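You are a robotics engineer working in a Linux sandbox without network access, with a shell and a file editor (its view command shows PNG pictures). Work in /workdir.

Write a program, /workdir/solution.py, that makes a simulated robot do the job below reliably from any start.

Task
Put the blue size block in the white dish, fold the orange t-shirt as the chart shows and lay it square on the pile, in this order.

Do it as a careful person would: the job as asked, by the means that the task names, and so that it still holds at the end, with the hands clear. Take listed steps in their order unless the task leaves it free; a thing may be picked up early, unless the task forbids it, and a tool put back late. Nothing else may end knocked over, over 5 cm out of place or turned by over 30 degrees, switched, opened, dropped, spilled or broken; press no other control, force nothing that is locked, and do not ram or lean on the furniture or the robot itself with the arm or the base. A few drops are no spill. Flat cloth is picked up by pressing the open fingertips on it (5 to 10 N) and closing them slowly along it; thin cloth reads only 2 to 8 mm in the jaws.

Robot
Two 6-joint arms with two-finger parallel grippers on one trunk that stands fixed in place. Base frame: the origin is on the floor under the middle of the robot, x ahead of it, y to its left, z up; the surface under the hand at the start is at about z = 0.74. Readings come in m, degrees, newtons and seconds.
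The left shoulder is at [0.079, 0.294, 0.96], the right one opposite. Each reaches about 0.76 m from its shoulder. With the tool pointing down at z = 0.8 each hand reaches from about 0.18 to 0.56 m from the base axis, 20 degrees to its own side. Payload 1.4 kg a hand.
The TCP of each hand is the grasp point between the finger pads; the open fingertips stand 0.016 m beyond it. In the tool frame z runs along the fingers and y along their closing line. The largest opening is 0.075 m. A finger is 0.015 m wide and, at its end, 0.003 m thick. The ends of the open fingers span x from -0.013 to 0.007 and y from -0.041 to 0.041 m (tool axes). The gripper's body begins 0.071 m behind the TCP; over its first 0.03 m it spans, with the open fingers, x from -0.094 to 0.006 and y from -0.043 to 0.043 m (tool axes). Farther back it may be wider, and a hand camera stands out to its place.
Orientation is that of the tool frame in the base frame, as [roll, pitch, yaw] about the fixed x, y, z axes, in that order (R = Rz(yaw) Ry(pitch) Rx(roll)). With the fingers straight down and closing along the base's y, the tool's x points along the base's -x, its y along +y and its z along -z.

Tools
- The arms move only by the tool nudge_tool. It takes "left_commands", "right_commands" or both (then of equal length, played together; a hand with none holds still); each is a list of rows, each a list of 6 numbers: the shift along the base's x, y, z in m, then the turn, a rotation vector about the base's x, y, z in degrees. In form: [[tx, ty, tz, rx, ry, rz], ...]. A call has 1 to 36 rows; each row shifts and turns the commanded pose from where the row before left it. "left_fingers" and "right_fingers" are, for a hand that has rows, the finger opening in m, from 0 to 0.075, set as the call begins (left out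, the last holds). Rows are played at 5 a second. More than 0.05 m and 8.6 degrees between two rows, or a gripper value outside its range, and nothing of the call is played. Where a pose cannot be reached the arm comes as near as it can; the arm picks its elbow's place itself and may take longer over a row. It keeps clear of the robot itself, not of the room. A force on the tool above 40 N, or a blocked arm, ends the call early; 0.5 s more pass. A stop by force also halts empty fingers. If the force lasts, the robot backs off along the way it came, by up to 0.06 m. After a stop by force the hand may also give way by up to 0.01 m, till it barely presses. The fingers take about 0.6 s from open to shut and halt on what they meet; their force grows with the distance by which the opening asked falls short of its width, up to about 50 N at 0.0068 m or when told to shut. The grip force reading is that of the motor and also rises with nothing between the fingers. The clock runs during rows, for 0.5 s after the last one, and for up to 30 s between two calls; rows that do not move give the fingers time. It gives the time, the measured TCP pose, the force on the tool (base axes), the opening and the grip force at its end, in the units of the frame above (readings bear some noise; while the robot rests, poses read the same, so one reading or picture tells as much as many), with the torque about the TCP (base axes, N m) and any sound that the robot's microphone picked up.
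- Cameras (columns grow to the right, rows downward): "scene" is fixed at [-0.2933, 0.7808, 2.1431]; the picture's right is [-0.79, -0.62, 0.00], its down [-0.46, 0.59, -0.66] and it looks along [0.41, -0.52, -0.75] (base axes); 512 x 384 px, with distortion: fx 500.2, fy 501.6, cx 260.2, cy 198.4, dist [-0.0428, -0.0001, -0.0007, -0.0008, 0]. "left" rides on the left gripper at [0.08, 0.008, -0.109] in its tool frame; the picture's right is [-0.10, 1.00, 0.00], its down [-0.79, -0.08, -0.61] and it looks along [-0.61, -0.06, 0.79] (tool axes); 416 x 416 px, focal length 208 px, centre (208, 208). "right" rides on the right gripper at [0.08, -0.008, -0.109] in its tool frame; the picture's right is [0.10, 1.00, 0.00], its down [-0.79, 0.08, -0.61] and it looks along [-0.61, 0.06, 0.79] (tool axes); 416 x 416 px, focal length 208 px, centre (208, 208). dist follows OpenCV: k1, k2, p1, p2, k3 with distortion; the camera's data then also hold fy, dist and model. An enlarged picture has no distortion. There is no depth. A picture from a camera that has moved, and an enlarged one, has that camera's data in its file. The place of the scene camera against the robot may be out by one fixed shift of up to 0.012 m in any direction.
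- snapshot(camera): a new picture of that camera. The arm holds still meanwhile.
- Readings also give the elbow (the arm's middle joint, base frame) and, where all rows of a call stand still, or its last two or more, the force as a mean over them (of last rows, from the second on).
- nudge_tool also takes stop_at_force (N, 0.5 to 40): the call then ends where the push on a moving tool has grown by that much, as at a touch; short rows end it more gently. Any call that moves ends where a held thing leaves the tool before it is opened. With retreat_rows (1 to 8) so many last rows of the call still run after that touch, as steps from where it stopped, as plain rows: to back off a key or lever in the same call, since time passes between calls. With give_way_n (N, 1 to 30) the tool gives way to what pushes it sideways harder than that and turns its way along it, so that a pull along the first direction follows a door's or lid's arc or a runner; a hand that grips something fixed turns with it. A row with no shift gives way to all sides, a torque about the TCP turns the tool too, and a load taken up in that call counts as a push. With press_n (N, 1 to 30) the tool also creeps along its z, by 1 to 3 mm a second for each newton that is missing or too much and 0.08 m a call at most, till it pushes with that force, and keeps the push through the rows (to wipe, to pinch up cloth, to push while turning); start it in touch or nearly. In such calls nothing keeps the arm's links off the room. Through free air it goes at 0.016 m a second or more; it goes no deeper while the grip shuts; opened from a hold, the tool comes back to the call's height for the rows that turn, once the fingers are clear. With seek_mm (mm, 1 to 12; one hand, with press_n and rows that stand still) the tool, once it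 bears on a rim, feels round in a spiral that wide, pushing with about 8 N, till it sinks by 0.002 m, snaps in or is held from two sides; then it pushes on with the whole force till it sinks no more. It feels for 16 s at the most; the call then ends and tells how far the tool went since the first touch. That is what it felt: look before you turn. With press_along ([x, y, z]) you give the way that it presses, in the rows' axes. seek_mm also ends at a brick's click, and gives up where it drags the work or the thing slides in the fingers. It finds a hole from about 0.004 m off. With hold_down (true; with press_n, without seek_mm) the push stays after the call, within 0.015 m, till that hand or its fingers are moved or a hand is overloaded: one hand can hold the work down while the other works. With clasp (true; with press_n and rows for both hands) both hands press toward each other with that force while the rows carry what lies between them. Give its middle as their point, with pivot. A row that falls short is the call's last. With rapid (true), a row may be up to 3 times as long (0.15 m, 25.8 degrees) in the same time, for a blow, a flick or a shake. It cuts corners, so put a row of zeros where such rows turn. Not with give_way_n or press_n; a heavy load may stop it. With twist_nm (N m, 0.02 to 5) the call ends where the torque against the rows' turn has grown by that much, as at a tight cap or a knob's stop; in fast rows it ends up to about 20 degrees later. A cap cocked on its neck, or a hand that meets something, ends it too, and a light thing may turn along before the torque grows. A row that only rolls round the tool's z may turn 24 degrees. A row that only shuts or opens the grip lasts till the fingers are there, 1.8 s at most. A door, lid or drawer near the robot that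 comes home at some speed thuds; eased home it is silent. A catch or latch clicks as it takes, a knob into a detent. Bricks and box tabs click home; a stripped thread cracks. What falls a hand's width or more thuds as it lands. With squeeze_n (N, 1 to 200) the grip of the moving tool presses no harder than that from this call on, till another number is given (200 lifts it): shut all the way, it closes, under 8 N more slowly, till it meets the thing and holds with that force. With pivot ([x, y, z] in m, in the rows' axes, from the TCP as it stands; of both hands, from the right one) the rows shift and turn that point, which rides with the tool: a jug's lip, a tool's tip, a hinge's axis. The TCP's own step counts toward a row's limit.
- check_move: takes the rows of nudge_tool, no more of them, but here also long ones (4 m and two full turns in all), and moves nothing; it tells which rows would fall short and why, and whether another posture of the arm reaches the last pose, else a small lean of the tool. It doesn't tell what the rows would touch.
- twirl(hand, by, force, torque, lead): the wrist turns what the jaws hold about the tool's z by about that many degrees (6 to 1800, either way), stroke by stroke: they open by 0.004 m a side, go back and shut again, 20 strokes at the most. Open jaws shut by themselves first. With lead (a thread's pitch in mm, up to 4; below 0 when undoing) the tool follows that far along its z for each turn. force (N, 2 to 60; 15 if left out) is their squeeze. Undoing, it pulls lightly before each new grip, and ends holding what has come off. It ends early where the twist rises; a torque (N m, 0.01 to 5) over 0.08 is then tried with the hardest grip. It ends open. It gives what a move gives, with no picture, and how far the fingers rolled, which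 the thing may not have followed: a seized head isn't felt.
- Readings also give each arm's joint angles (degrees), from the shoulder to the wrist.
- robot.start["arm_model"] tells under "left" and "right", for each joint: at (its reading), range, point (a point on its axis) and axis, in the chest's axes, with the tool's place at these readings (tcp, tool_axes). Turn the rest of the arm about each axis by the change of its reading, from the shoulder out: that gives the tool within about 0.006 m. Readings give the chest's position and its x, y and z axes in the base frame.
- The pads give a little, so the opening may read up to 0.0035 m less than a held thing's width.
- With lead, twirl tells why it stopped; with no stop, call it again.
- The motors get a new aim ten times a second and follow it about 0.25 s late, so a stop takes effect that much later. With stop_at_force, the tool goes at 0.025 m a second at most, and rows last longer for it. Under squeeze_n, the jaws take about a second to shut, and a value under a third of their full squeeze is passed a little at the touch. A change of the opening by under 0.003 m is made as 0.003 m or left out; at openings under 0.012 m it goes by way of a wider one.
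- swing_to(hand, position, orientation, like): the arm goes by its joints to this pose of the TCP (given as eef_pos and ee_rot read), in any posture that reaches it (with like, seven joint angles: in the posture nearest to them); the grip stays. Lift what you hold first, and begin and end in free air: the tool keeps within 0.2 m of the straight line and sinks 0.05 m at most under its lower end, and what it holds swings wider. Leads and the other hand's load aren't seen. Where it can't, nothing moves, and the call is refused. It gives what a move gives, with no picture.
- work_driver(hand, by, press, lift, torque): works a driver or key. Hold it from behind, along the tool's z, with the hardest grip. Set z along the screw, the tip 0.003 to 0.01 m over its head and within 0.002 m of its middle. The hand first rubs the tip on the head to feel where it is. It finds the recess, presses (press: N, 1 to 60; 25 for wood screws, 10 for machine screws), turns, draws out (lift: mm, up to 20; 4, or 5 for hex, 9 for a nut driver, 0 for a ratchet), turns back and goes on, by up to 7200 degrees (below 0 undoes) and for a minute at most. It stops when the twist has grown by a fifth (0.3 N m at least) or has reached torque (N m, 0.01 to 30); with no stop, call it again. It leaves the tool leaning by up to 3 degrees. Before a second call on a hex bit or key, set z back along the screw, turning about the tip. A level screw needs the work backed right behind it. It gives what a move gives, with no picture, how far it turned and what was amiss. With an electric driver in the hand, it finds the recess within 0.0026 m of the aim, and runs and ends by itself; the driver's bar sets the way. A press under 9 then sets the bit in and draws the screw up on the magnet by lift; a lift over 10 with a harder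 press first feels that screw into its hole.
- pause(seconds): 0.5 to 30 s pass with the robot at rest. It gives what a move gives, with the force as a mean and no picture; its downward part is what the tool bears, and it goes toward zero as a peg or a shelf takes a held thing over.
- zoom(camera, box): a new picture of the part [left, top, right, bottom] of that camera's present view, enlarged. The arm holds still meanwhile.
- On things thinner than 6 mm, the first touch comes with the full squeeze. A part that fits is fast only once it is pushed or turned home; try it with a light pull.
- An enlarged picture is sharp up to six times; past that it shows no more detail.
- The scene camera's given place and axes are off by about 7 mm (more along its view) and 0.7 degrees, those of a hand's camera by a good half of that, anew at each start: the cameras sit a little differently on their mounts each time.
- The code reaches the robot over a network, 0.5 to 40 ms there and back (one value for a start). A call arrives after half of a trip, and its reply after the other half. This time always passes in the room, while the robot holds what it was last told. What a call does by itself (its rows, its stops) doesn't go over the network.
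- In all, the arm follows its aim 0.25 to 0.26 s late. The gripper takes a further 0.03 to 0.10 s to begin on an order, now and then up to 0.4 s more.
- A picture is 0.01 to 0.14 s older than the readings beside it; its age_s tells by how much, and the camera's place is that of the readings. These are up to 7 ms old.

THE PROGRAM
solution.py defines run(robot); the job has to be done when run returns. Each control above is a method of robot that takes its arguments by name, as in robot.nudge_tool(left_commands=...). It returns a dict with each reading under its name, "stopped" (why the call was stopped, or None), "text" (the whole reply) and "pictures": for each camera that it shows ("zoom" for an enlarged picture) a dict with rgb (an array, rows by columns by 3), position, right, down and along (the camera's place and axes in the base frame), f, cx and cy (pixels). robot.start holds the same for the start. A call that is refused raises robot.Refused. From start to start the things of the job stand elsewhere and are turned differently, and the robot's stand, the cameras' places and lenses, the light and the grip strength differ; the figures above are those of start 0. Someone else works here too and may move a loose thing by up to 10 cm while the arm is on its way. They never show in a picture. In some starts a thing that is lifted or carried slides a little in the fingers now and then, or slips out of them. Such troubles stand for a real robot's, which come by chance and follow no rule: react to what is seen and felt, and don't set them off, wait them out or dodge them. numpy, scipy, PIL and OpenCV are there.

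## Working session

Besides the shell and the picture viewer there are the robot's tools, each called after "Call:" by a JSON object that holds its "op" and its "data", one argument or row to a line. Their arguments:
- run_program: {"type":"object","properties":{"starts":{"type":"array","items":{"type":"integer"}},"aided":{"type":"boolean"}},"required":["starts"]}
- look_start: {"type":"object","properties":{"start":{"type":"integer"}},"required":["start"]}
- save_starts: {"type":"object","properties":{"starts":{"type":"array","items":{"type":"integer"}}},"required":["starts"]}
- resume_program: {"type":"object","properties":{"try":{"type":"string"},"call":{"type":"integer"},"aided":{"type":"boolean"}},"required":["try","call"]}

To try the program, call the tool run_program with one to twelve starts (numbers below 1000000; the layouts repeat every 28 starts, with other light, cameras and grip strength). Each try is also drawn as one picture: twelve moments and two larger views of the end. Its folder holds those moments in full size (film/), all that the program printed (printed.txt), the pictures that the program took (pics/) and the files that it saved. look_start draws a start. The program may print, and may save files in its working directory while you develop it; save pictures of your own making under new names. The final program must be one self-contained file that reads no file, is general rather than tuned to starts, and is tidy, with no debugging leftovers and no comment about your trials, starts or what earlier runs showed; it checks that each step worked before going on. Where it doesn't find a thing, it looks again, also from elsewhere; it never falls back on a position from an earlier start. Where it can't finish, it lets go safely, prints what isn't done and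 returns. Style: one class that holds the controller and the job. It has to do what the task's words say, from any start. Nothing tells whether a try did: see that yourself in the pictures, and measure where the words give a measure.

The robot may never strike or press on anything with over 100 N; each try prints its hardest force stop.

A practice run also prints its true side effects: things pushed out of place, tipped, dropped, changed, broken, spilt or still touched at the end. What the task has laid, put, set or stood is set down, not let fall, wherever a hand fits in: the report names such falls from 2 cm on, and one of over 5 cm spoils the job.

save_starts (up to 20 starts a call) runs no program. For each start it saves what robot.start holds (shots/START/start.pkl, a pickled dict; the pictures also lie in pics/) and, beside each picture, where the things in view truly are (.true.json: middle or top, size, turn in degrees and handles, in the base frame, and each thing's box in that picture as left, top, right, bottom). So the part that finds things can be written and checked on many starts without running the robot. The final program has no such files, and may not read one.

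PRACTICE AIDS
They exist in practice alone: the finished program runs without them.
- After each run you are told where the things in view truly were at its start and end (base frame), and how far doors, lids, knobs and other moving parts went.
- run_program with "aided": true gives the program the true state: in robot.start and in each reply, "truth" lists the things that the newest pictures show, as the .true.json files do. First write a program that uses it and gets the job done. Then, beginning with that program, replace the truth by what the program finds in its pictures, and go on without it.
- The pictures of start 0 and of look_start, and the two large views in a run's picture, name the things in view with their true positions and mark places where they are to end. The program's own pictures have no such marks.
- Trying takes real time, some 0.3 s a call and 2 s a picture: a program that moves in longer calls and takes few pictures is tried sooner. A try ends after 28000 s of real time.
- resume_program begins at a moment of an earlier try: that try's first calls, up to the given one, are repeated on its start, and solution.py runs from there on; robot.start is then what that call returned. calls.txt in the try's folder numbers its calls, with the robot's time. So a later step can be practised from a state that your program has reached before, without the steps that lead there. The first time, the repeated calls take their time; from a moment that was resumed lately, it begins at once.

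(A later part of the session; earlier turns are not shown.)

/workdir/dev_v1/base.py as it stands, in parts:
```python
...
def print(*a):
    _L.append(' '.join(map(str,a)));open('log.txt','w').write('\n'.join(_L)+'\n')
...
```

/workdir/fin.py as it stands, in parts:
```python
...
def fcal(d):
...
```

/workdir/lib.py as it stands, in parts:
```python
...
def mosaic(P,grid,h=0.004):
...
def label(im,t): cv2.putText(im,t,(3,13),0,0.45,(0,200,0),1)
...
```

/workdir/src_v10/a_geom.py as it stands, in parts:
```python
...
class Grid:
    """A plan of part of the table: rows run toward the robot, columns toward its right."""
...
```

Call:
{"op": "run_program", "data": {
  "starts": [198,200,215,221,196,199,203,206,209,212,218,223]
}}

```text
start 198: the program ran to its end; ended at 347 s after 192 calls; force stops 0; side effects: none; picture: runs/051_start198/film.png
truly, at the start (base frame, m): blue size block middle [0.42, -0.168, 0.791], turned -93.0 degrees; white dish top [0.694, -0.183, 0.744], turned -83.0 degrees; orange t-shirt middle [0.589, 0.2, 0.762], its own corners (two of the hem, then the upper outer ends) [[0.545, 0.216, 0.746], [0.565, 0.216, 0.741], [0.603, 0.121, 0.741], [0.555, 0.345, 0.743]], the middle of its top edge [0.678, 0.215, 0.742], 21% lying open; folded orange t-shirt middle [0.454, -0.176, 0.771], turned -97.0 degrees; folded orange t-shirt middle [0.463, -0.18, 0.75], turned -100.0 degrees
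truly, at the end (base frame, m): blue size block middle [0.693, -0.178, 0.754], turned -68.0 degrees; white dish top [0.696, -0.182, 0.744], turned -84.0 degrees; orange t-shirt middle [0.443, -0.172, 0.797], its own corners (two of the hem, then the upper outer ends) [[0.543, -0.184, 0.789], [0.536, -0.217, 0.785], [0.468, -0.176, 0.793], [0.52, -0.136, 0.8]], the middle of its top edge [0.576, -0.198, 0.78], 26% lying open; folded orange t-shirt middle [0.454, -0.176, 0.771], turned -97.0 degrees; folded orange t-shirt middle [0.463, -0.18, 0.75], turned -100.0 degrees; white dish middle [0.696, -0.182, 0.751], turned -84.0 degrees

start 200: the program ran to its end; ended at 310 s after 175 calls; force stops 0; side effects: none; picture: runs/051_start200/film.png
truly, at the start (base frame, m): blue size block middle [0.293, -0.258, 0.791], turned -72.0 degrees; white dish top [0.56, -0.222, 0.744], turned -91.0 degrees; orange t-shirt middle [0.365, 0.081, 0.762], its own corners (two of the hem, then the upper outer ends) [[0.321, 0.098, 0.746], [0.341, 0.097, 0.741], [0.378, 0.002, 0.741], [0.332, 0.226, 0.743]], the middle of its top edge [0.454, 0.095, 0.742], 21% lying open; folded orange t-shirt middle [0.327, -0.253, 0.771], turned -77.0 degrees; folded orange t-shirt middle [0.338, -0.24, 0.75], turned -79.0 degrees; white dish middle [0.56, -0.222, 0.751], turned -91.0 degrees
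truly, at the end (base frame, m): blue size block middle [0.558, -0.218, 0.754], turned -89.0 degrees; white dish top [0.56, -0.222, 0.744], turned -91.0 degrees; orange t-shirt middle [0.316, -0.247, 0.798], its own corners (two of the hem, then the upper outer ends) [[0.382, -0.205, 0.796], [0.424, -0.261, 0.785], [0.344, -0.228, 0.806], [0.371, -0.195, 0.79]], the middle of its top edge [0.446, -0.222, 0.78], 27% lying open; folded orange t-shirt middle [0.327, -0.253, 0.771], turned -77.0 degrees; folded orange t-shirt middle [0.338, -0.24, 0.75], turned -79.0 degrees; white dish middle [0.56, -0.222, 0.751], turned -91.0 degrees

start 215: the program ran to its end; ended at 320 s after 175 calls; force stops 0; side effects: none; picture: runs/051_start215/film.png
truly, at the start (base frame, m): blue size block middle [0.368, -0.236, 0.791], turned -72.0 degrees; white dish top [0.637, -0.224, 0.744], turned -103.0 degrees; orange t-shirt middle [0.492, 0.221, 0.762], its own corners (two of the hem, then the upper outer ends) [[0.445, 0.229, 0.746], [0.465, 0.232, 0.741], [0.519, 0.146, 0.741], [0.432, 0.357, 0.743]], the middle of its top edge [0.576, 0.252, 0.742], 21% lying open; folded orange t-shirt middle [0.403, -0.232, 0.771], turned -77.0 degrees; folded orange t-shirt middle [0.413, -0.219, 0.75], turned -79.0 degrees; white dish middle [0.637, -0.224, 0.751], turned -103.0 degrees
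truly, at the end (base frame, m): blue size block middle [0.635, -0.223, 0.754], turned -101.0 degrees; white dish top [0.637, -0.224, 0.744], turned -103.0 degrees; orange t-shirt middle [0.4, -0.23, 0.795], its own corners (two of the hem, then the upper outer ends) [[0.489, -0.171, 0.793], [0.505, -0.272, 0.786], [0.429, -0.213, 0.798], [0.451, -0.153, 0.794]], the middle of its top edge [0.527, -0.212, 0.774], 30% lying open; folded orange t-shirt middle [0.403, -0.232, 0.771], turned -77.0 degrees; folded orange t-shirt middle [0.413, -0.219, 0.75], turned -79.0 degrees; yellow cloth middle [0.478, 0.669, 0.757], its own corners [[0.558, 0.747, 0.743], [0.541, 0.706, 0.743], [0.386, 0.613, 0.743], [0.402, 0.752, 0.743]], 35% lying open; white dish middle [0.637, -0.224, 0.751], turned -103.0 degrees

start 221: the program ran to its end; ended at 355 s after 190 calls; force stops 0; side effects: none; picture: runs/051_start221/film.png
truly, at the start (base frame, m): blue size block middle [0.402, -0.352, 0.791], turned -81.0 degrees; white dish top [0.65, -0.38, 0.744], turned -90.0 degrees; orange t-shirt middle [0.437, 0.018, 0.762], its own corners (two of the hem, then the upper outer ends) [[0.393, 0.001, 0.746], [0.408, 0.014, 0.741], [0.499, -0.032, 0.741], [0.316, 0.104, 0.744]], the middle of its top edge [0.493, 0.088, 0.742], 21% lying open; folded orange t-shirt middle [0.437, -0.352, 0.771], turned -85.0 degrees; folded orange t-shirt middle [0.449, -0.345, 0.75], turned -88.0 degrees
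truly, at the end (base frame, m): blue size block middle [0.645, -0.375, 0.754], turned -91.0 degrees; white dish top [0.65, -0.38, 0.744], turned -90.0 degrees; orange t-shirt middle [0.431, -0.347, 0.797], its own corners (two of the hem, then the upper outer ends) [[0.519, -0.301, 0.791], [0.52, -0.365, 0.786], [0.464, -0.308, 0.809], [0.498, -0.319, 0.791]], the middle of its top edge [0.562, -0.335, 0.771], 27% lying open; folded orange t-shirt middle [0.437, -0.352, 0.771], turned -85.0 degrees; folded orange t-shirt middle [0.449, -0.345, 0.75], turned -88.0 degrees; white dish middle [0.65, -0.38, 0.751], turned -90.0 degrees

start 196: the program ran to its end; ended at 333 s after 181 calls; force stops 0; side effects: none; picture: runs/051_start196/film.png
truly, at the start (base frame, m): blue size block middle [0.284, -0.052, 0.791], turned -78.0 degrees; white dish top [0.57, -0.211, 0.744], turned -86.0 degrees; orange t-shirt middle [0.4, 0.198, 0.762], its own corners (two of the hem, then the upper outer ends) [[0.355, 0.185, 0.746], [0.371, 0.196, 0.741], [0.457, 0.142, 0.741], [0.287, 0.295, 0.743]], the middle of its top edge [0.463, 0.262, 0.742], 21% lying open; folded orange t-shirt middle [0.319, -0.051, 0.771], turned -83.0 degrees; folded orange t-shirt middle [0.331, -0.041, 0.75], turned -85.0 degrees; white dish middle [0.57, -0.211, 0.751], turned -86.0 degrees; folding chart middle [0.741, -0.091, 0.873], turned -92.0 degrees
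truly, at the end (base frame, m): blue size block middle [0.566, -0.213, 0.754], turned -90.0 degrees; white dish top [0.57, -0.211, 0.744], turned -86.0 degrees; orange t-shirt middle [0.324, -0.057, 0.796], its own corners (two of the hem, then the upper outer ends) [[0.403, -0.009, 0.792], [0.438, -0.097, 0.786], [0.352, -0.037, 0.793], [0.375, 0.021, 0.794]], the middle of its top edge [0.451, -0.053, 0.775], 26% lying open; folded orange t-shirt middle [0.319, -0.051, 0.771], turned -83.0 degrees; folded orange t-shirt middle [0.331, -0.041, 0.75], turned -85.0 degrees; yellow cloth middle [0.379, 0.712, 0.756], its own corners [[0.458, 0.796, 0.743], [0.441, 0.756, 0.743], [0.294, 0.639, 0.743], [0.3, 0.8, 0.743]], 39% lying open; white dish middle [0.57, -0.211, 0.751], turned -86.0 degrees

start 199: the program ran to its end; ended at 314 s after 171 calls; force stops 0; side effects: none; picture: runs/051_start199/film.png
truly, at the start (base frame, m): blue size block middle [0.323, -0.114, 0.791], turned -70.0 degrees; white dish top [0.587, -0.16, 0.744], turned -79.0 degrees; orange t-shirt middle [0.353, 0.188, 0.762], its own corners (two of the hem, then the upper outer ends) [[0.307, 0.199, 0.746], [0.327, 0.201, 0.741], [0.376, 0.112, 0.741], [0.301, 0.327, 0.743]], the middle of its top edge [0.439, 0.214, 0.742], 21% lying open; folded orange t-shirt middle [0.357, -0.109, 0.771], turned -75.0 degrees; folded orange t-shirt middle [0.367, -0.096, 0.75], turned -78.0 degrees; white dish middle [0.587, -0.16, 0.751], turned -79.0 degrees
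truly, at the end (base frame, m): blue size block middle [0.586, -0.159, 0.754], turned -79.0 degrees; white dish top [0.587, -0.16, 0.744], turned -79.0 degrees; orange t-shirt middle [0.349, -0.112, 0.797], its own corners (two of the hem, then the upper outer ends) [[0.412, -0.056, 0.795], [0.44, -0.111, 0.787], [0.397, -0.1, 0.796], [0.4, -0.064, 0.798]], the middle of its top edge [0.479, -0.074, 0.771], 30% lying open; folded orange t-shirt middle [0.357, -0.109, 0.771], turned -75.0 degrees; folded orange t-shirt middle [0.367, -0.096, 0.75], turned -78.0 degrees; white dish middle [0.587, -0.16, 0.751], turned -79.0 degrees

start 203: the program ran to its end; ended at 346 s after 193 calls; force stops 0; side effects: none; picture: runs/051_start203/film.png
truly, at the start (base frame, m): blue size block middle [0.348, -0.192, 0.791], turned -85.0 degrees; white dish top [0.622, -0.335, 0.744], turned -112.0 degrees; orange t-shirt middle [0.416, 0.055, 0.762], its own corners (two of the hem, then the upper outer ends) [[0.369, 0.053, 0.746], [0.387, 0.06, 0.741], [0.457, -0.014, 0.741], [0.33, 0.176, 0.744]], the middle of its top edge [0.492, 0.101, 0.742], 21% lying open; folded orange t-shirt middle [0.383, -0.195, 0.771], turned -90.0 degrees; folded orange t-shirt middle [0.392, -0.191, 0.75], turned -92.0 degrees
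truly, at the end (base frame, m): blue size block middle [0.622, -0.335, 0.754], turned -113.0 degrees; white dish top [0.622, -0.335, 0.744], turned -112.0 degrees; orange t-shirt middle [0.368, -0.188, 0.797], its own corners (two of the hem, then the upper outer ends) [[0.439, -0.154, 0.788], [0.451, -0.222, 0.783], [0.426, -0.168, 0.801], [0.412, -0.139, 0.796]], the middle of its top edge [0.507, -0.173, 0.779], 30% lying open; folded orange t-shirt middle [0.383, -0.195, 0.771], turned -90.0 degrees; folded orange t-shirt middle [0.392, -0.191, 0.75], turned -92.0 degrees; white dish middle [0.622, -0.335, 0.751], turned -112.0 degrees

start 206: the program ran to its end; ended at 355 s after 192 calls; force stops 0; side effects: none; picture: runs/051_start206/film.png
truly, at the start (base frame, m): blue size block middle [0.336, -0.214, 0.791], turned -98.0 degrees; white dish top [0.598, -0.186, 0.744], turned -90.0 degrees; orange t-shirt middle [0.438, 0.18, 0.762], its own corners (two of the hem, then the upper outer ends) [[0.392, 0.19, 0.746], [0.412, 0.192, 0.741], [0.461, 0.103, 0.741], [0.387, 0.319, 0.743]], the middle of its top edge [0.524, 0.205, 0.742], 21% lying open; folded orange t-shirt middle [0.369, -0.225, 0.771], turned -103.0 degrees; folded orange t-shirt middle [0.378, -0.228, 0.75], turned -106.0 degrees; white dish middle [0.598, -0.186, 0.751], turned -90.0 degrees
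truly, at the end (base frame, m): blue size block middle [0.591, -0.182, 0.754], turned -91.0 degrees; white dish top [0.598, -0.186, 0.744], turned -90.0 degrees; orange t-shirt middle [0.361, -0.222, 0.797], its own corners (two of the hem, then the upper outer ends) [[0.482, -0.157, 0.789], [0.434, -0.281, 0.812], [0.39, -0.226, 0.786], [0.447, -0.188, 0.79]], the middle of its top edge [0.481, -0.28, 0.779], 30% lying open; folded orange t-shirt middle [0.369, -0.225, 0.771], turned -103.0 degrees; folded orange t-shirt middle [0.378, -0.228, 0.75], turned -106.0 degrees; white dish middle [0.598, -0.186, 0.751], turned -90.0 degrees

start 209: the program ran to its end; ended at 370 s after 201 calls; force stops 0; side effects: none; picture: runs/051_start209/film.png
truly, at the start (base frame, m): blue size block middle [0.273, -0.178, 0.791], turned -76.0 degrees; white dish top [0.546, -0.32, 0.744], turned -111.0 degrees; orange t-shirt middle [0.404, 0.058, 0.762], its own corners (two of the hem, then the upper outer ends) [[0.357, 0.066, 0.746], [0.377, 0.069, 0.741], [0.431, -0.017, 0.741], [0.345, 0.194, 0.743]], the middle of its top edge [0.488, 0.088, 0.742], 21% lying open; folded orange t-shirt middle [0.308, -0.176, 0.771], turned -80.0 degrees; folded orange t-shirt middle [0.319, -0.164, 0.75], turned -83.0 degrees; white dish middle [0.546, -0.32, 0.751], turned -111.0 degrees; folding chart middle [0.722, -0.146, 0.873], turned -89.0 degrees
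truly, at the end (base frame, m): blue size block middle [0.544, -0.319, 0.754], turned -111.0 degrees; white dish top [0.546, -0.32, 0.744], turned -111.0 degrees; orange t-shirt middle [0.298, -0.18, 0.797], its own corners (two of the hem, then the upper outer ends) [[0.39, -0.077, 0.786], [0.389, -0.205, 0.791], [0.347, -0.167, 0.795], [0.346, -0.135, 0.787]], the middle of its top edge [0.43, -0.16, 0.78], 29% lying open; folded orange t-shirt middle [0.308, -0.176, 0.771], turned -80.0 degrees; folded orange t-shirt middle [0.319, -0.164, 0.75], turned -83.0 degrees; yellow cloth middle [0.379, 0.612, 0.755], its own corners [[0.458, 0.695, 0.743], [0.442, 0.656, 0.743], [0.288, 0.54, 0.743], [0.302, 0.7, 0.743]], 39% lying open; white dish middle [0.546, -0.32, 0.751], turned -111.0 degrees

start 212: the program ran to its end; ended at 350 s after 196 calls; force stops 0; side effects: none; picture: runs/051_start212/film.png
truly, at the start (base frame, m): blue size block middle [0.326, -0.186, 0.791], turned -78.0 degrees; white dish top [0.584, -0.154, 0.744], turned -94.0 degrees; orange t-shirt middle [0.436, 0.191, 0.762], its own corners (two of the hem, then the upper outer ends) [[0.39, 0.204, 0.746], [0.41, 0.205, 0.741], [0.455, 0.113, 0.741], [0.391, 0.332, 0.744]], the middle of its top edge [0.523, 0.212, 0.742], 21% lying open; folded orange t-shirt middle [0.361, -0.184, 0.771], turned -82.0 degrees; folded orange t-shirt middle [0.373, -0.174, 0.75], turned -85.0 degrees; white dish middle [0.584, -0.154, 0.751], turned -94.0 degrees
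truly, at the end (base frame, m): blue size block middle [0.583, -0.148, 0.754], turned -95.0 degrees; white dish top [0.584, -0.154, 0.744], turned -94.0 degrees; orange t-shirt middle [0.352, -0.196, 0.797], its own corners (two of the hem, then the upper outer ends) [[0.449, -0.119, 0.788], [0.483, -0.248, 0.79], [0.384, -0.174, 0.805], [0.402, -0.174, 0.802]], the middle of its top edge [0.478, -0.198, 0.783], 29% lying open; folded orange t-shirt middle [0.361, -0.184, 0.771], turned -82.0 degrees; folded orange t-shirt middle [0.373, -0.174, 0.75], turned -85.0 degrees; white dish middle [0.584, -0.154, 0.751], turned -94.0 degrees

start 218: the program ran to its end; ended at 318 s after 182 calls; force stops 0; side effects: none; picture: runs/051_start218/film.png
truly, at the start (base frame, m): blue size block middle [0.388, -0.173, 0.791], turned -85.0 degrees; white dish top [0.661, -0.215, 0.744], turned -110.0 degrees; orange t-shirt middle [0.52, 0.244, 0.762], its own corners (two of the hem, then the upper outer ends) [[0.473, 0.253, 0.746], [0.493, 0.255, 0.741], [0.544, 0.167, 0.741], [0.464, 0.381, 0.744]], the middle of its top edge [0.605, 0.271, 0.742], 21% lying open; folded orange t-shirt middle [0.423, -0.177, 0.771], turned -90.0 degrees; folded orange t-shirt middle [0.431, -0.173, 0.75], turned -93.0 degrees
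truly, at the end (base frame, m): blue size block middle [0.66, -0.21, 0.754], turned -112.0 degrees; white dish top [0.661, -0.215, 0.744], turned -110.0 degrees; orange t-shirt middle [0.425, -0.175, 0.796], its own corners (two of the hem, then the upper outer ends) [[0.525, -0.16, 0.788], [0.532, -0.229, 0.785], [0.454, -0.158, 0.798], [0.491, -0.115, 0.79]], the middle of its top edge [0.547, -0.187, 0.778], 28% lying open; folded orange t-shirt middle [0.423, -0.177, 0.771], turned -90.0 degrees; folded orange t-shirt middle [0.431, -0.173, 0.75], turned -93.0 degrees; white dish middle [0.661, -0.215, 0.751], turned -110.0 degrees

start 223: the program ran to its end; ended at 330 s after 187 calls; force stops 0; side effects: none; picture: runs/051_start223/film.png
truly, at the start (base frame, m): blue size block middle [0.394, -0.138, 0.791], turned -83.0 degrees; white dish top [0.64, -0.158, 0.744], turned -88.0 degrees; orange t-shirt middle [0.494, 0.204, 0.762], its own corners (two of the hem, then the upper outer ends) [[0.447, 0.206, 0.746], [0.466, 0.211, 0.741], [0.531, 0.133, 0.741], [0.417, 0.33, 0.744]], the middle of its top edge [0.573, 0.245, 0.742], 21% lying open; folded orange t-shirt middle [0.429, -0.14, 0.771], turned -88.0 degrees; folded orange t-shirt middle [0.438, -0.134, 0.75], turned -90.0 degrees; white dish middle [0.64, -0.158, 0.751], turned -88.0 degrees
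truly, at the end (base frame, m): blue size block middle [0.64, -0.155, 0.754], turned -93.0 degrees; white dish top [0.64, -0.158, 0.744], turned -88.0 degrees; orange t-shirt middle [0.422, -0.139, 0.797], its own corners (two of the hem, then the upper outer ends) [[0.489, -0.058, 0.799], [0.522, -0.202, 0.785], [0.47, -0.141, 0.793], [0.474, -0.071, 0.801]], the middle of its top edge [0.559, -0.146, 0.767], 28% lying open; folded orange t-shirt middle [0.429, -0.14, 0.771], turned -88.0 degrees; folded orange t-shirt middle [0.438, -0.134, 0.75], turned -90.0 degrees; white dish middle [0.64, -0.158, 0.751], turned -88.0 degrees; yellow cloth middle [0.477, 0.719, 0.757], its own corners [[0.557, 0.797, 0.743], [0.541, 0.756, 0.743], [0.386, 0.663, 0.743], [0.402, 0.802, 0.743]], 35% lying open
```

Call:
{"op": "save_starts", "data": {
  "starts": [198,200,215,221,196,199,203,206,209,212,218,223]
}}

```text
shots/198: start.pkl, pics/000_scene.true.json, pics/000_right.true.json, pics/000_left.true.json
shots/200: start.pkl, pics/000_scene.true.json, pics/000_right.true.json, pics/000_left.true.json
shots/215: start.pkl, pics/000_scene.true.json, pics/000_right.true.json, pics/000_left.true.json
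shots/221: start.pkl, pics/000_scene.true.json, pics/000_right.true.json, pics/000_left.true.json
shots/196: start.pkl, pics/000_scene.true.json, pics/000_right.true.json, pics/000_left.true.json
shots/199: start.pkl, pics/000_scene.true.json, pics/000_right.true.json, pics/000_left.true.json
shots/203: start.pkl, pics/000_scene.true.json, pics/000_right.true.json, pics/000_left.true.json
shots/206: start.pkl, pics/000_scene.true.json, pics/000_right.true.json, pics/000_left.true.json
shots/209: start.pkl, pics/000_scene.true.json, pics/000_right.true.json, pics/000_left.true.json
shots/212: start.pkl, pics/000_scene.true.json, pics/000_right.true.json, pics/000_left.true.json
shots/218: start.pkl, pics/000_scene.true.json, pics/000_right.true.json, pics/000_left.true.json
shots/223: start.pkl, pics/000_scene.true.json, pics/000_right.true.json, pics/000_left.true.json
```

```bash
cd /workdir; for d in runs/051_*; do echo "$d: $(cat $d/printed.txt | head -3)"; done; cat fe.py; cat fy2.py; time python3 fe.py v/a.png 051
```

```text
runs/051_start196: 
runs/051_start198: 
runs/051_start199: 
runs/051_start200: 
runs/051_start203: 
runs/051_start206: 
runs/051_start209: 
runs/051_start212: 
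runs/051_start215: 
runs/051_start218: 
runs/051_start221: 
runs/051_start223: 
from fin import *
ims=[]
for d in sorted((os.path.basename(x) for r in sys.argv[2:] for x in glob.glob(f'runs/{r}*')),key=lambda s:int(s.split('start')[1])):
    P,c=fcal(d);n=int(d.split('start')[1])
    if len(P)==48 and all(P[i]['hand']!=P[i+1]['hand'] for i in range(47)): continue
    T=ftruth(n);pl=T['pile'];ctr=np.array(pl['centre'][:2]);yaw=wrap(pl['yaw']+90,180)
    g=around(ctr,0.18,0.001);L=P[-3:]
    im=mosaic(L[1:],g,0.052)
    poly(im,g,rectangle(ctr,yaw,.244,.215));poly(im,g,rectangle(ctr,yaw,.244+.036,.215+.036),(255,255,0));label(im,d)
    ims.append(im)
while len(ims)%4: ims.append(np.zeros_like(ims[0]))
cv2.imwrite(sys.argv[1],np.vstack([np.hstack(ims[i:i+4]) for i in range(0,len(ims),4)]))
from fin import *
g=Grid((0.1,0.9),(0.3,0.95),0.004)
def yel(p):
    r,gr,b=colours(p);return excess(np.minimum(r,gr*1.2),b,0.24)*(gr>0.75*r)*(r>0.8*gr)
def Y(P):
    m=ndimage.binary_opening(plan_view(P,g,0.008,yel)>0.6,iterations=2)
    return g.places[largest_patch(m)]
for d in sorted(os.path.basename(x) for r in sys.argv[1:] for x in glob.glob(f'runs/{r}*')):
  try:
    n=int(d.split('start')[1])
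    if d[:3]>='048' and not os.path.exists(f'runs/{d}/pics.pkl'):
        A,c=fcal(d);P=A[:16];pl=ftruth(n)['pile'];L=[p for p in A[22:] if p['hand']=='left' and p['position'][2]>1.1]
    else:
        P,T=survey(d);pl=T['pile'];L=[p for p in load(d) if p['hand']=='left' and p['position'][2]>1.1 and p['tag']!='survey']
    fy=rectangle(pl['centre'],wrap(pl['yaw']+90,180),*PILE[:2])[:,1].max();f=max(fy,-.075);hem=f+np.interp(f,(-.055,-.02),(.095,.07))
    a,b=Y(P),Y(L[-6:]);e=find_table_edge(P)
    print(n%28,n,'edge %.2f pile %.3f %.3f free %.3f hem %.3f'%(e,*pl['centre'][:2],fy,hem),'yellow',a.mean(0),'ymin %.3f room %.3f'%(a[:,1].min(),a[:,1].min()-hem),'moved',((b.mean(0)-a.mean(0))*1000).round(),'area %.2f'%(len(b)/len(a)),flush=True)
  except Exception as ex: print(n%28,n,'err',repr(ex)[:50])
real	1m36.346s
user	2m2.188s
sys	0m10.571s
```

View /workdir/v/a.png

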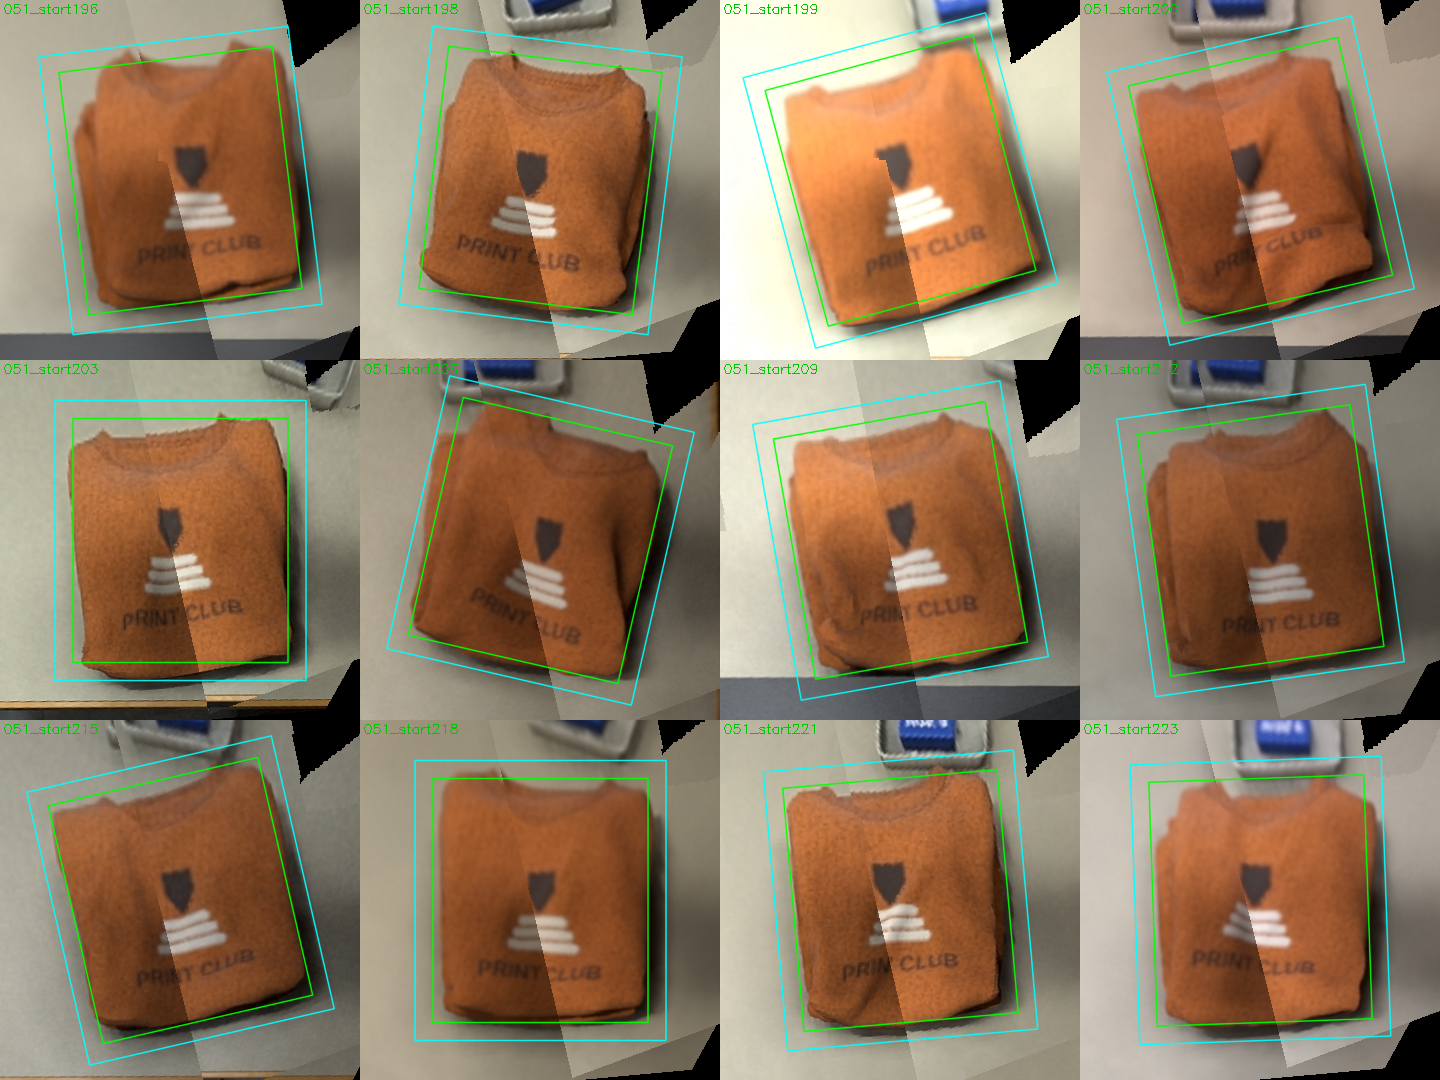

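```bash
cd /workdir && time python3 fy2.py 051
```

```text
0 196 edge 0.16 pile 0.319 -0.051 free 0.060 hem 0.130 yellow [0.346 0.725] ymin 0.638 room 0.508 moved [  3. -16.] area 1.03
2 198 edge 0.27 pile 0.454 -0.176 free -0.065 hem 0.030 yellow [0.499 0.719] ymin 0.642 room 0.612 moved [ 1. -0.] area 1.00
3 199 edge 0.17 pile 0.357 -0.109 free 0.016 hem 0.086 yellow [0.4   0.717] ymin 0.638 room 0.552 moved [ 1. -3.] area 1.01
4 200 edge 0.16 pile 0.327 -0.253 free -0.131 hem 0.020 yellow [0.353 0.617] ymin 0.538 room 0.518 moved [ 4. -3.] area 0.89
7 203 edge 0.22 pile 0.383 -0.195 free -0.097 hem 0.020 yellow [0.452 0.619] ymin 0.538 room 0.518 moved [-2. -7.] area 1.07
10 206 edge 0.17 pile 0.369 -0.225 free -0.103 hem 0.020 yellow [0.406 0.715] ymin 0.638 room 0.618 moved [10. -6.] area 0.83
13 209 edge 0.16 pile 0.308 -0.176 free -0.059 hem 0.036 yellow [0.354 0.617] ymin 0.538 room 0.502 moved [ -2. -10.] area 1.09
16 212 edge 0.17 pile 0.361 -0.184 free -0.071 hem 0.024 yellow [0.406 0.671] ymin 0.590 room 0.566 moved [-1. -1.] area 0.98
19 215 edge 0.22 pile 0.403 -0.232 free -0.110 hem 0.020 yellow [0.455 0.666] ymin 0.586 room 0.566 moved [-0. -1.] area 0.98
22 218 edge 0.22 pile 0.423 -0.177 free -0.079 hem 0.020 yellow [0.456 0.721] ymin 0.642 room 0.622 moved [ 3. -2.] area 0.95
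25 221 edge 0.22 pile 0.437 -0.352 free -0.244 hem 0.020 yellow [0.453 0.518] ymin 0.442 room 0.422 moved [  5. -16.] area 1.17
27 223 edge 0.22 pile 0.429 -0.140 free -0.038 hem 0.045 yellow [0.448 0.717] ymin 0.638 room 0.593 moved [3. 0.] area 1.00
real	0m16.283s
user	0m16.206s
sys	0m0.260s
```

View /workdir/runs/051_start206/film.png

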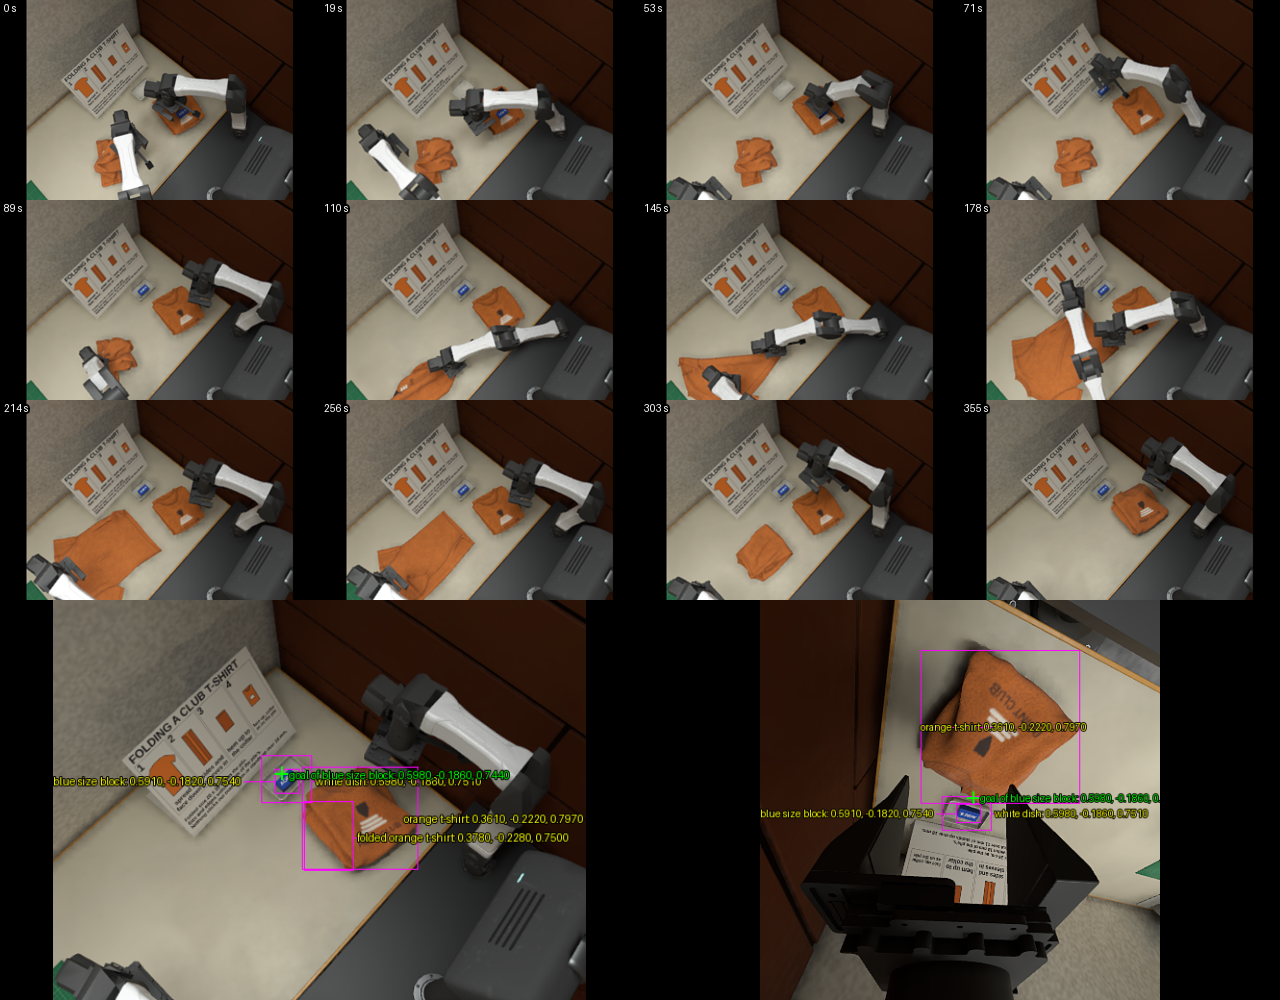

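```bash
cd /workdir && cat > nk.py <<'E'
import numpy as np
D={198:([0.443,-0.172],[0.576,-0.198],[0.454,-0.176],-97),200:([0.316,-0.247],[0.446,-0.222],[0.327,-0.253],-77),215:([0.4,-0.23],[0.527,-0.212],[0.403,-0.232],-77),
221:([0.431,-0.347],[0.562,-0.335],[0.437,-0.352],-85),196:([0.324,-0.057],[0.451,-0.053],[0.319,-0.051],-83),199:([0.349,-0.112],[0.479,-0.074],[0.357,-0.109],-75),
203:([0.368,-0.188],[0.507,-0.173],[0.383,-0.195],-90),206:([0.361,-0.222],[0.481,-0.28],[0.369,-0.225],-103),209:([0.298,-0.18],[0.43,-0.16],[0.308,-0.176],-80),
212:([0.352,-0.196],[0.478,-0.198],[0.361,-0.184],-82),218:([0.425,-0.175],[0.547,-0.187],[0.423,-0.177],-90),223:([0.422,-0.139],[0.559,-0.146],[0.429,-0.14],-88)}
for n,(m,k,p,y) in D.items():
    a=np.radians(y);R=np.array([[np.cos(a),np.sin(a)],[-np.sin(a),np.cos(a)]])
    print(n,'mid',(1000*R@(np.array(m)-p)).round(),'neck',(1000*R@(np.array(k)-p)).round())
E
python3 nk.py; ls runs/051_start206 runs/051_start206/film; ls runs/051_start206/pics | tail -30; cat fin.py
```

```text
198 mid [ -3. -11.] neck [  7. 124.]
200 mid [-8. -9.] neck [ -3. 123.]
215 mid [-3. -2.] neck [  8. 125.]
221 mid [-6. -6.] neck [ -6. 126.]
196 mid [7. 4.] neck [ 18. 131.]
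199 mid [ 1. -9.] neck [ -2. 127.]
203 mid [ -7. -15.] neck [-22. 124.]
206 mid [-1. -8.] neck [ 28. 122.]
209 mid [  2. -11.] neck [  5. 123.]
212 mid [ 11. -11.] neck [ 30. 114.]
218 mid [-2.  2.] neck [ 10. 124.]
223 mid [-1. -7.] neck [ 11. 130.]
runs/051_start206:
cal.pkl
calls.txt
film
film.png
pics
printed.txt
solution.py

runs/051_start206/film:
00_0s.png
01_19s.png
02_53s.png
03_71s.png
04_89s.png
05_110s.png
06_145s.png
07_178s.png
08_214s.png
09_256s.png
10_303s.png
11_355s.png
171_left.json
171_left.png
174_left.json
174_left.png
179_right.json
179_right.png
184_right.json
184_right.png
190_right.json
190_right.png
192_right.json
192_right.png
194_right.json
194_right.png
197_left.json
197_left.png
199_left.json
199_left.png
201_left.json
201_left.png
203_left.json
203_left.png
209_right.json
209_right.png
220_right.json
220_right.png
222_right.json
222_right.png
225_right.json
225_right.png
"""offline loader for runs of the final build (pics/*.png+json, shots/N/start.pkl)"""
from lib import *
import re
def fload(d):
    n=int(d.split('start')[1]);S=pickle.load(open(f'/workdir/shots/{n}/start.pkl','rb'))
    mount={}
    for h in HANDS:
        q=np.radians(S[h+'_joint angles'])[[0,1,3,4,5,6]];p,R=forward_kinematics(h,q);g=S['pictures'][h]
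        mount[h]=(R.T@(np.array(g['position'])-p),camera_axes(g)@R)
    P=[]
    for f in sorted(glob.glob(f'/workdir/runs/{d}/pics/*.json')):
        m=re.match(r'(\d+)_(left|right)\.json',os.path.basename(f))
        if not m or int(m[1])==0: continue
        g=json.load(open(f));h=m[2];g['rgb']=cv2.imread(f[:-4]+'png')[...,::-1].copy()
        R=np.linalg.inv(camera_axes(g))@mount[h][1];u,_,vt=np.linalg.svd(R);R=u@vt
        p=np.array(g['position'])-R@mount[h][0]
        q=inverse_kinematics(h,p,R)[0]
        P.append(dict(g,hand=h,joints=q,given=g,call=int(m[1])))
    return P
def fcal(d):
    f=f'/workdir/runs/{d}/cal.pkl';P=fload(d)
    c=ShirtFolder.__new__(ShirtFolder);c.errors={h:np.zeros(12) for h in HANDS};c.shifts={h:np.zeros(3) for h in HANDS}
    def others(P):
        for i,p in enumerate(P[:48]):
            j=i^1
            if j<len(P) and P[j]['hand']!=p['hand'] and abs(P[j]['call']-p['call'])<=2:
                o=P[j];p['other_arm']=ball_centres(o['hand'],o['joints']+c.errors[o['hand']][:6])+c.shifts[o['hand']]
    if os.path.exists(f): c.errors=pickle.load(open(f,'rb'))
    else:
        c.true_pose=lambda h:None;others(P)
        ok=c.calibrate([c.corrected(p) for p in P[:16]]);assert ok
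        pickle.dump(c.errors,open(f,'wb'))
    c.shifts={h:c.home_shift(h,c.errors[h]) for h in HANDS};others(P)
    return [c.corrected(p) for p in P],c
def ftruth(n):
    T={}
    for f in glob.glob(f'/workdir/shots/{n}/pics/*.true.json'):
        J=json.load(open(f))
        for t in (J if isinstance(J,list) else J.get('things',J)): T[('pile' if t['centre'][2]>0.76 else 'pile0') if t['name'].startswith('folded o') else t['name']+('_top' if 'top' in t else '')]=t
    return T
```

```bash
cd /workdir && cat > fs.py <<'E'
from fin import *
rows=[]
for d in sys.argv[2:]:
    P,c=fcal(d)
    # overview triples: three left pictures in a row, high
    i=16;T=[]
    while i<len(P)-2:
        if all(p['hand']=='left' and p['position'][2]>1.1 for p in P[i:i+3]) and P[i+2]['call']-P[i]['call']<=6: T.append(P[i:i+3]);i+=3
        else: i+=1
    g=Grid((0.15,0.8),(-0.1,0.62),0.0022)
    ims=[]
    for t in T[-4:]:
        im=mosaic(t,g,0.006);label(im,d[4:]+' %d'%t[0]['call']);ims.append(im)
    rows.append(np.hstack(ims))
cv2.imwrite(sys.argv[1],np.vstack(rows))
E
python3 fs.py v/b.png 051_start206 051_start212 051_start203 051_start199
```

```text
(no output)
```

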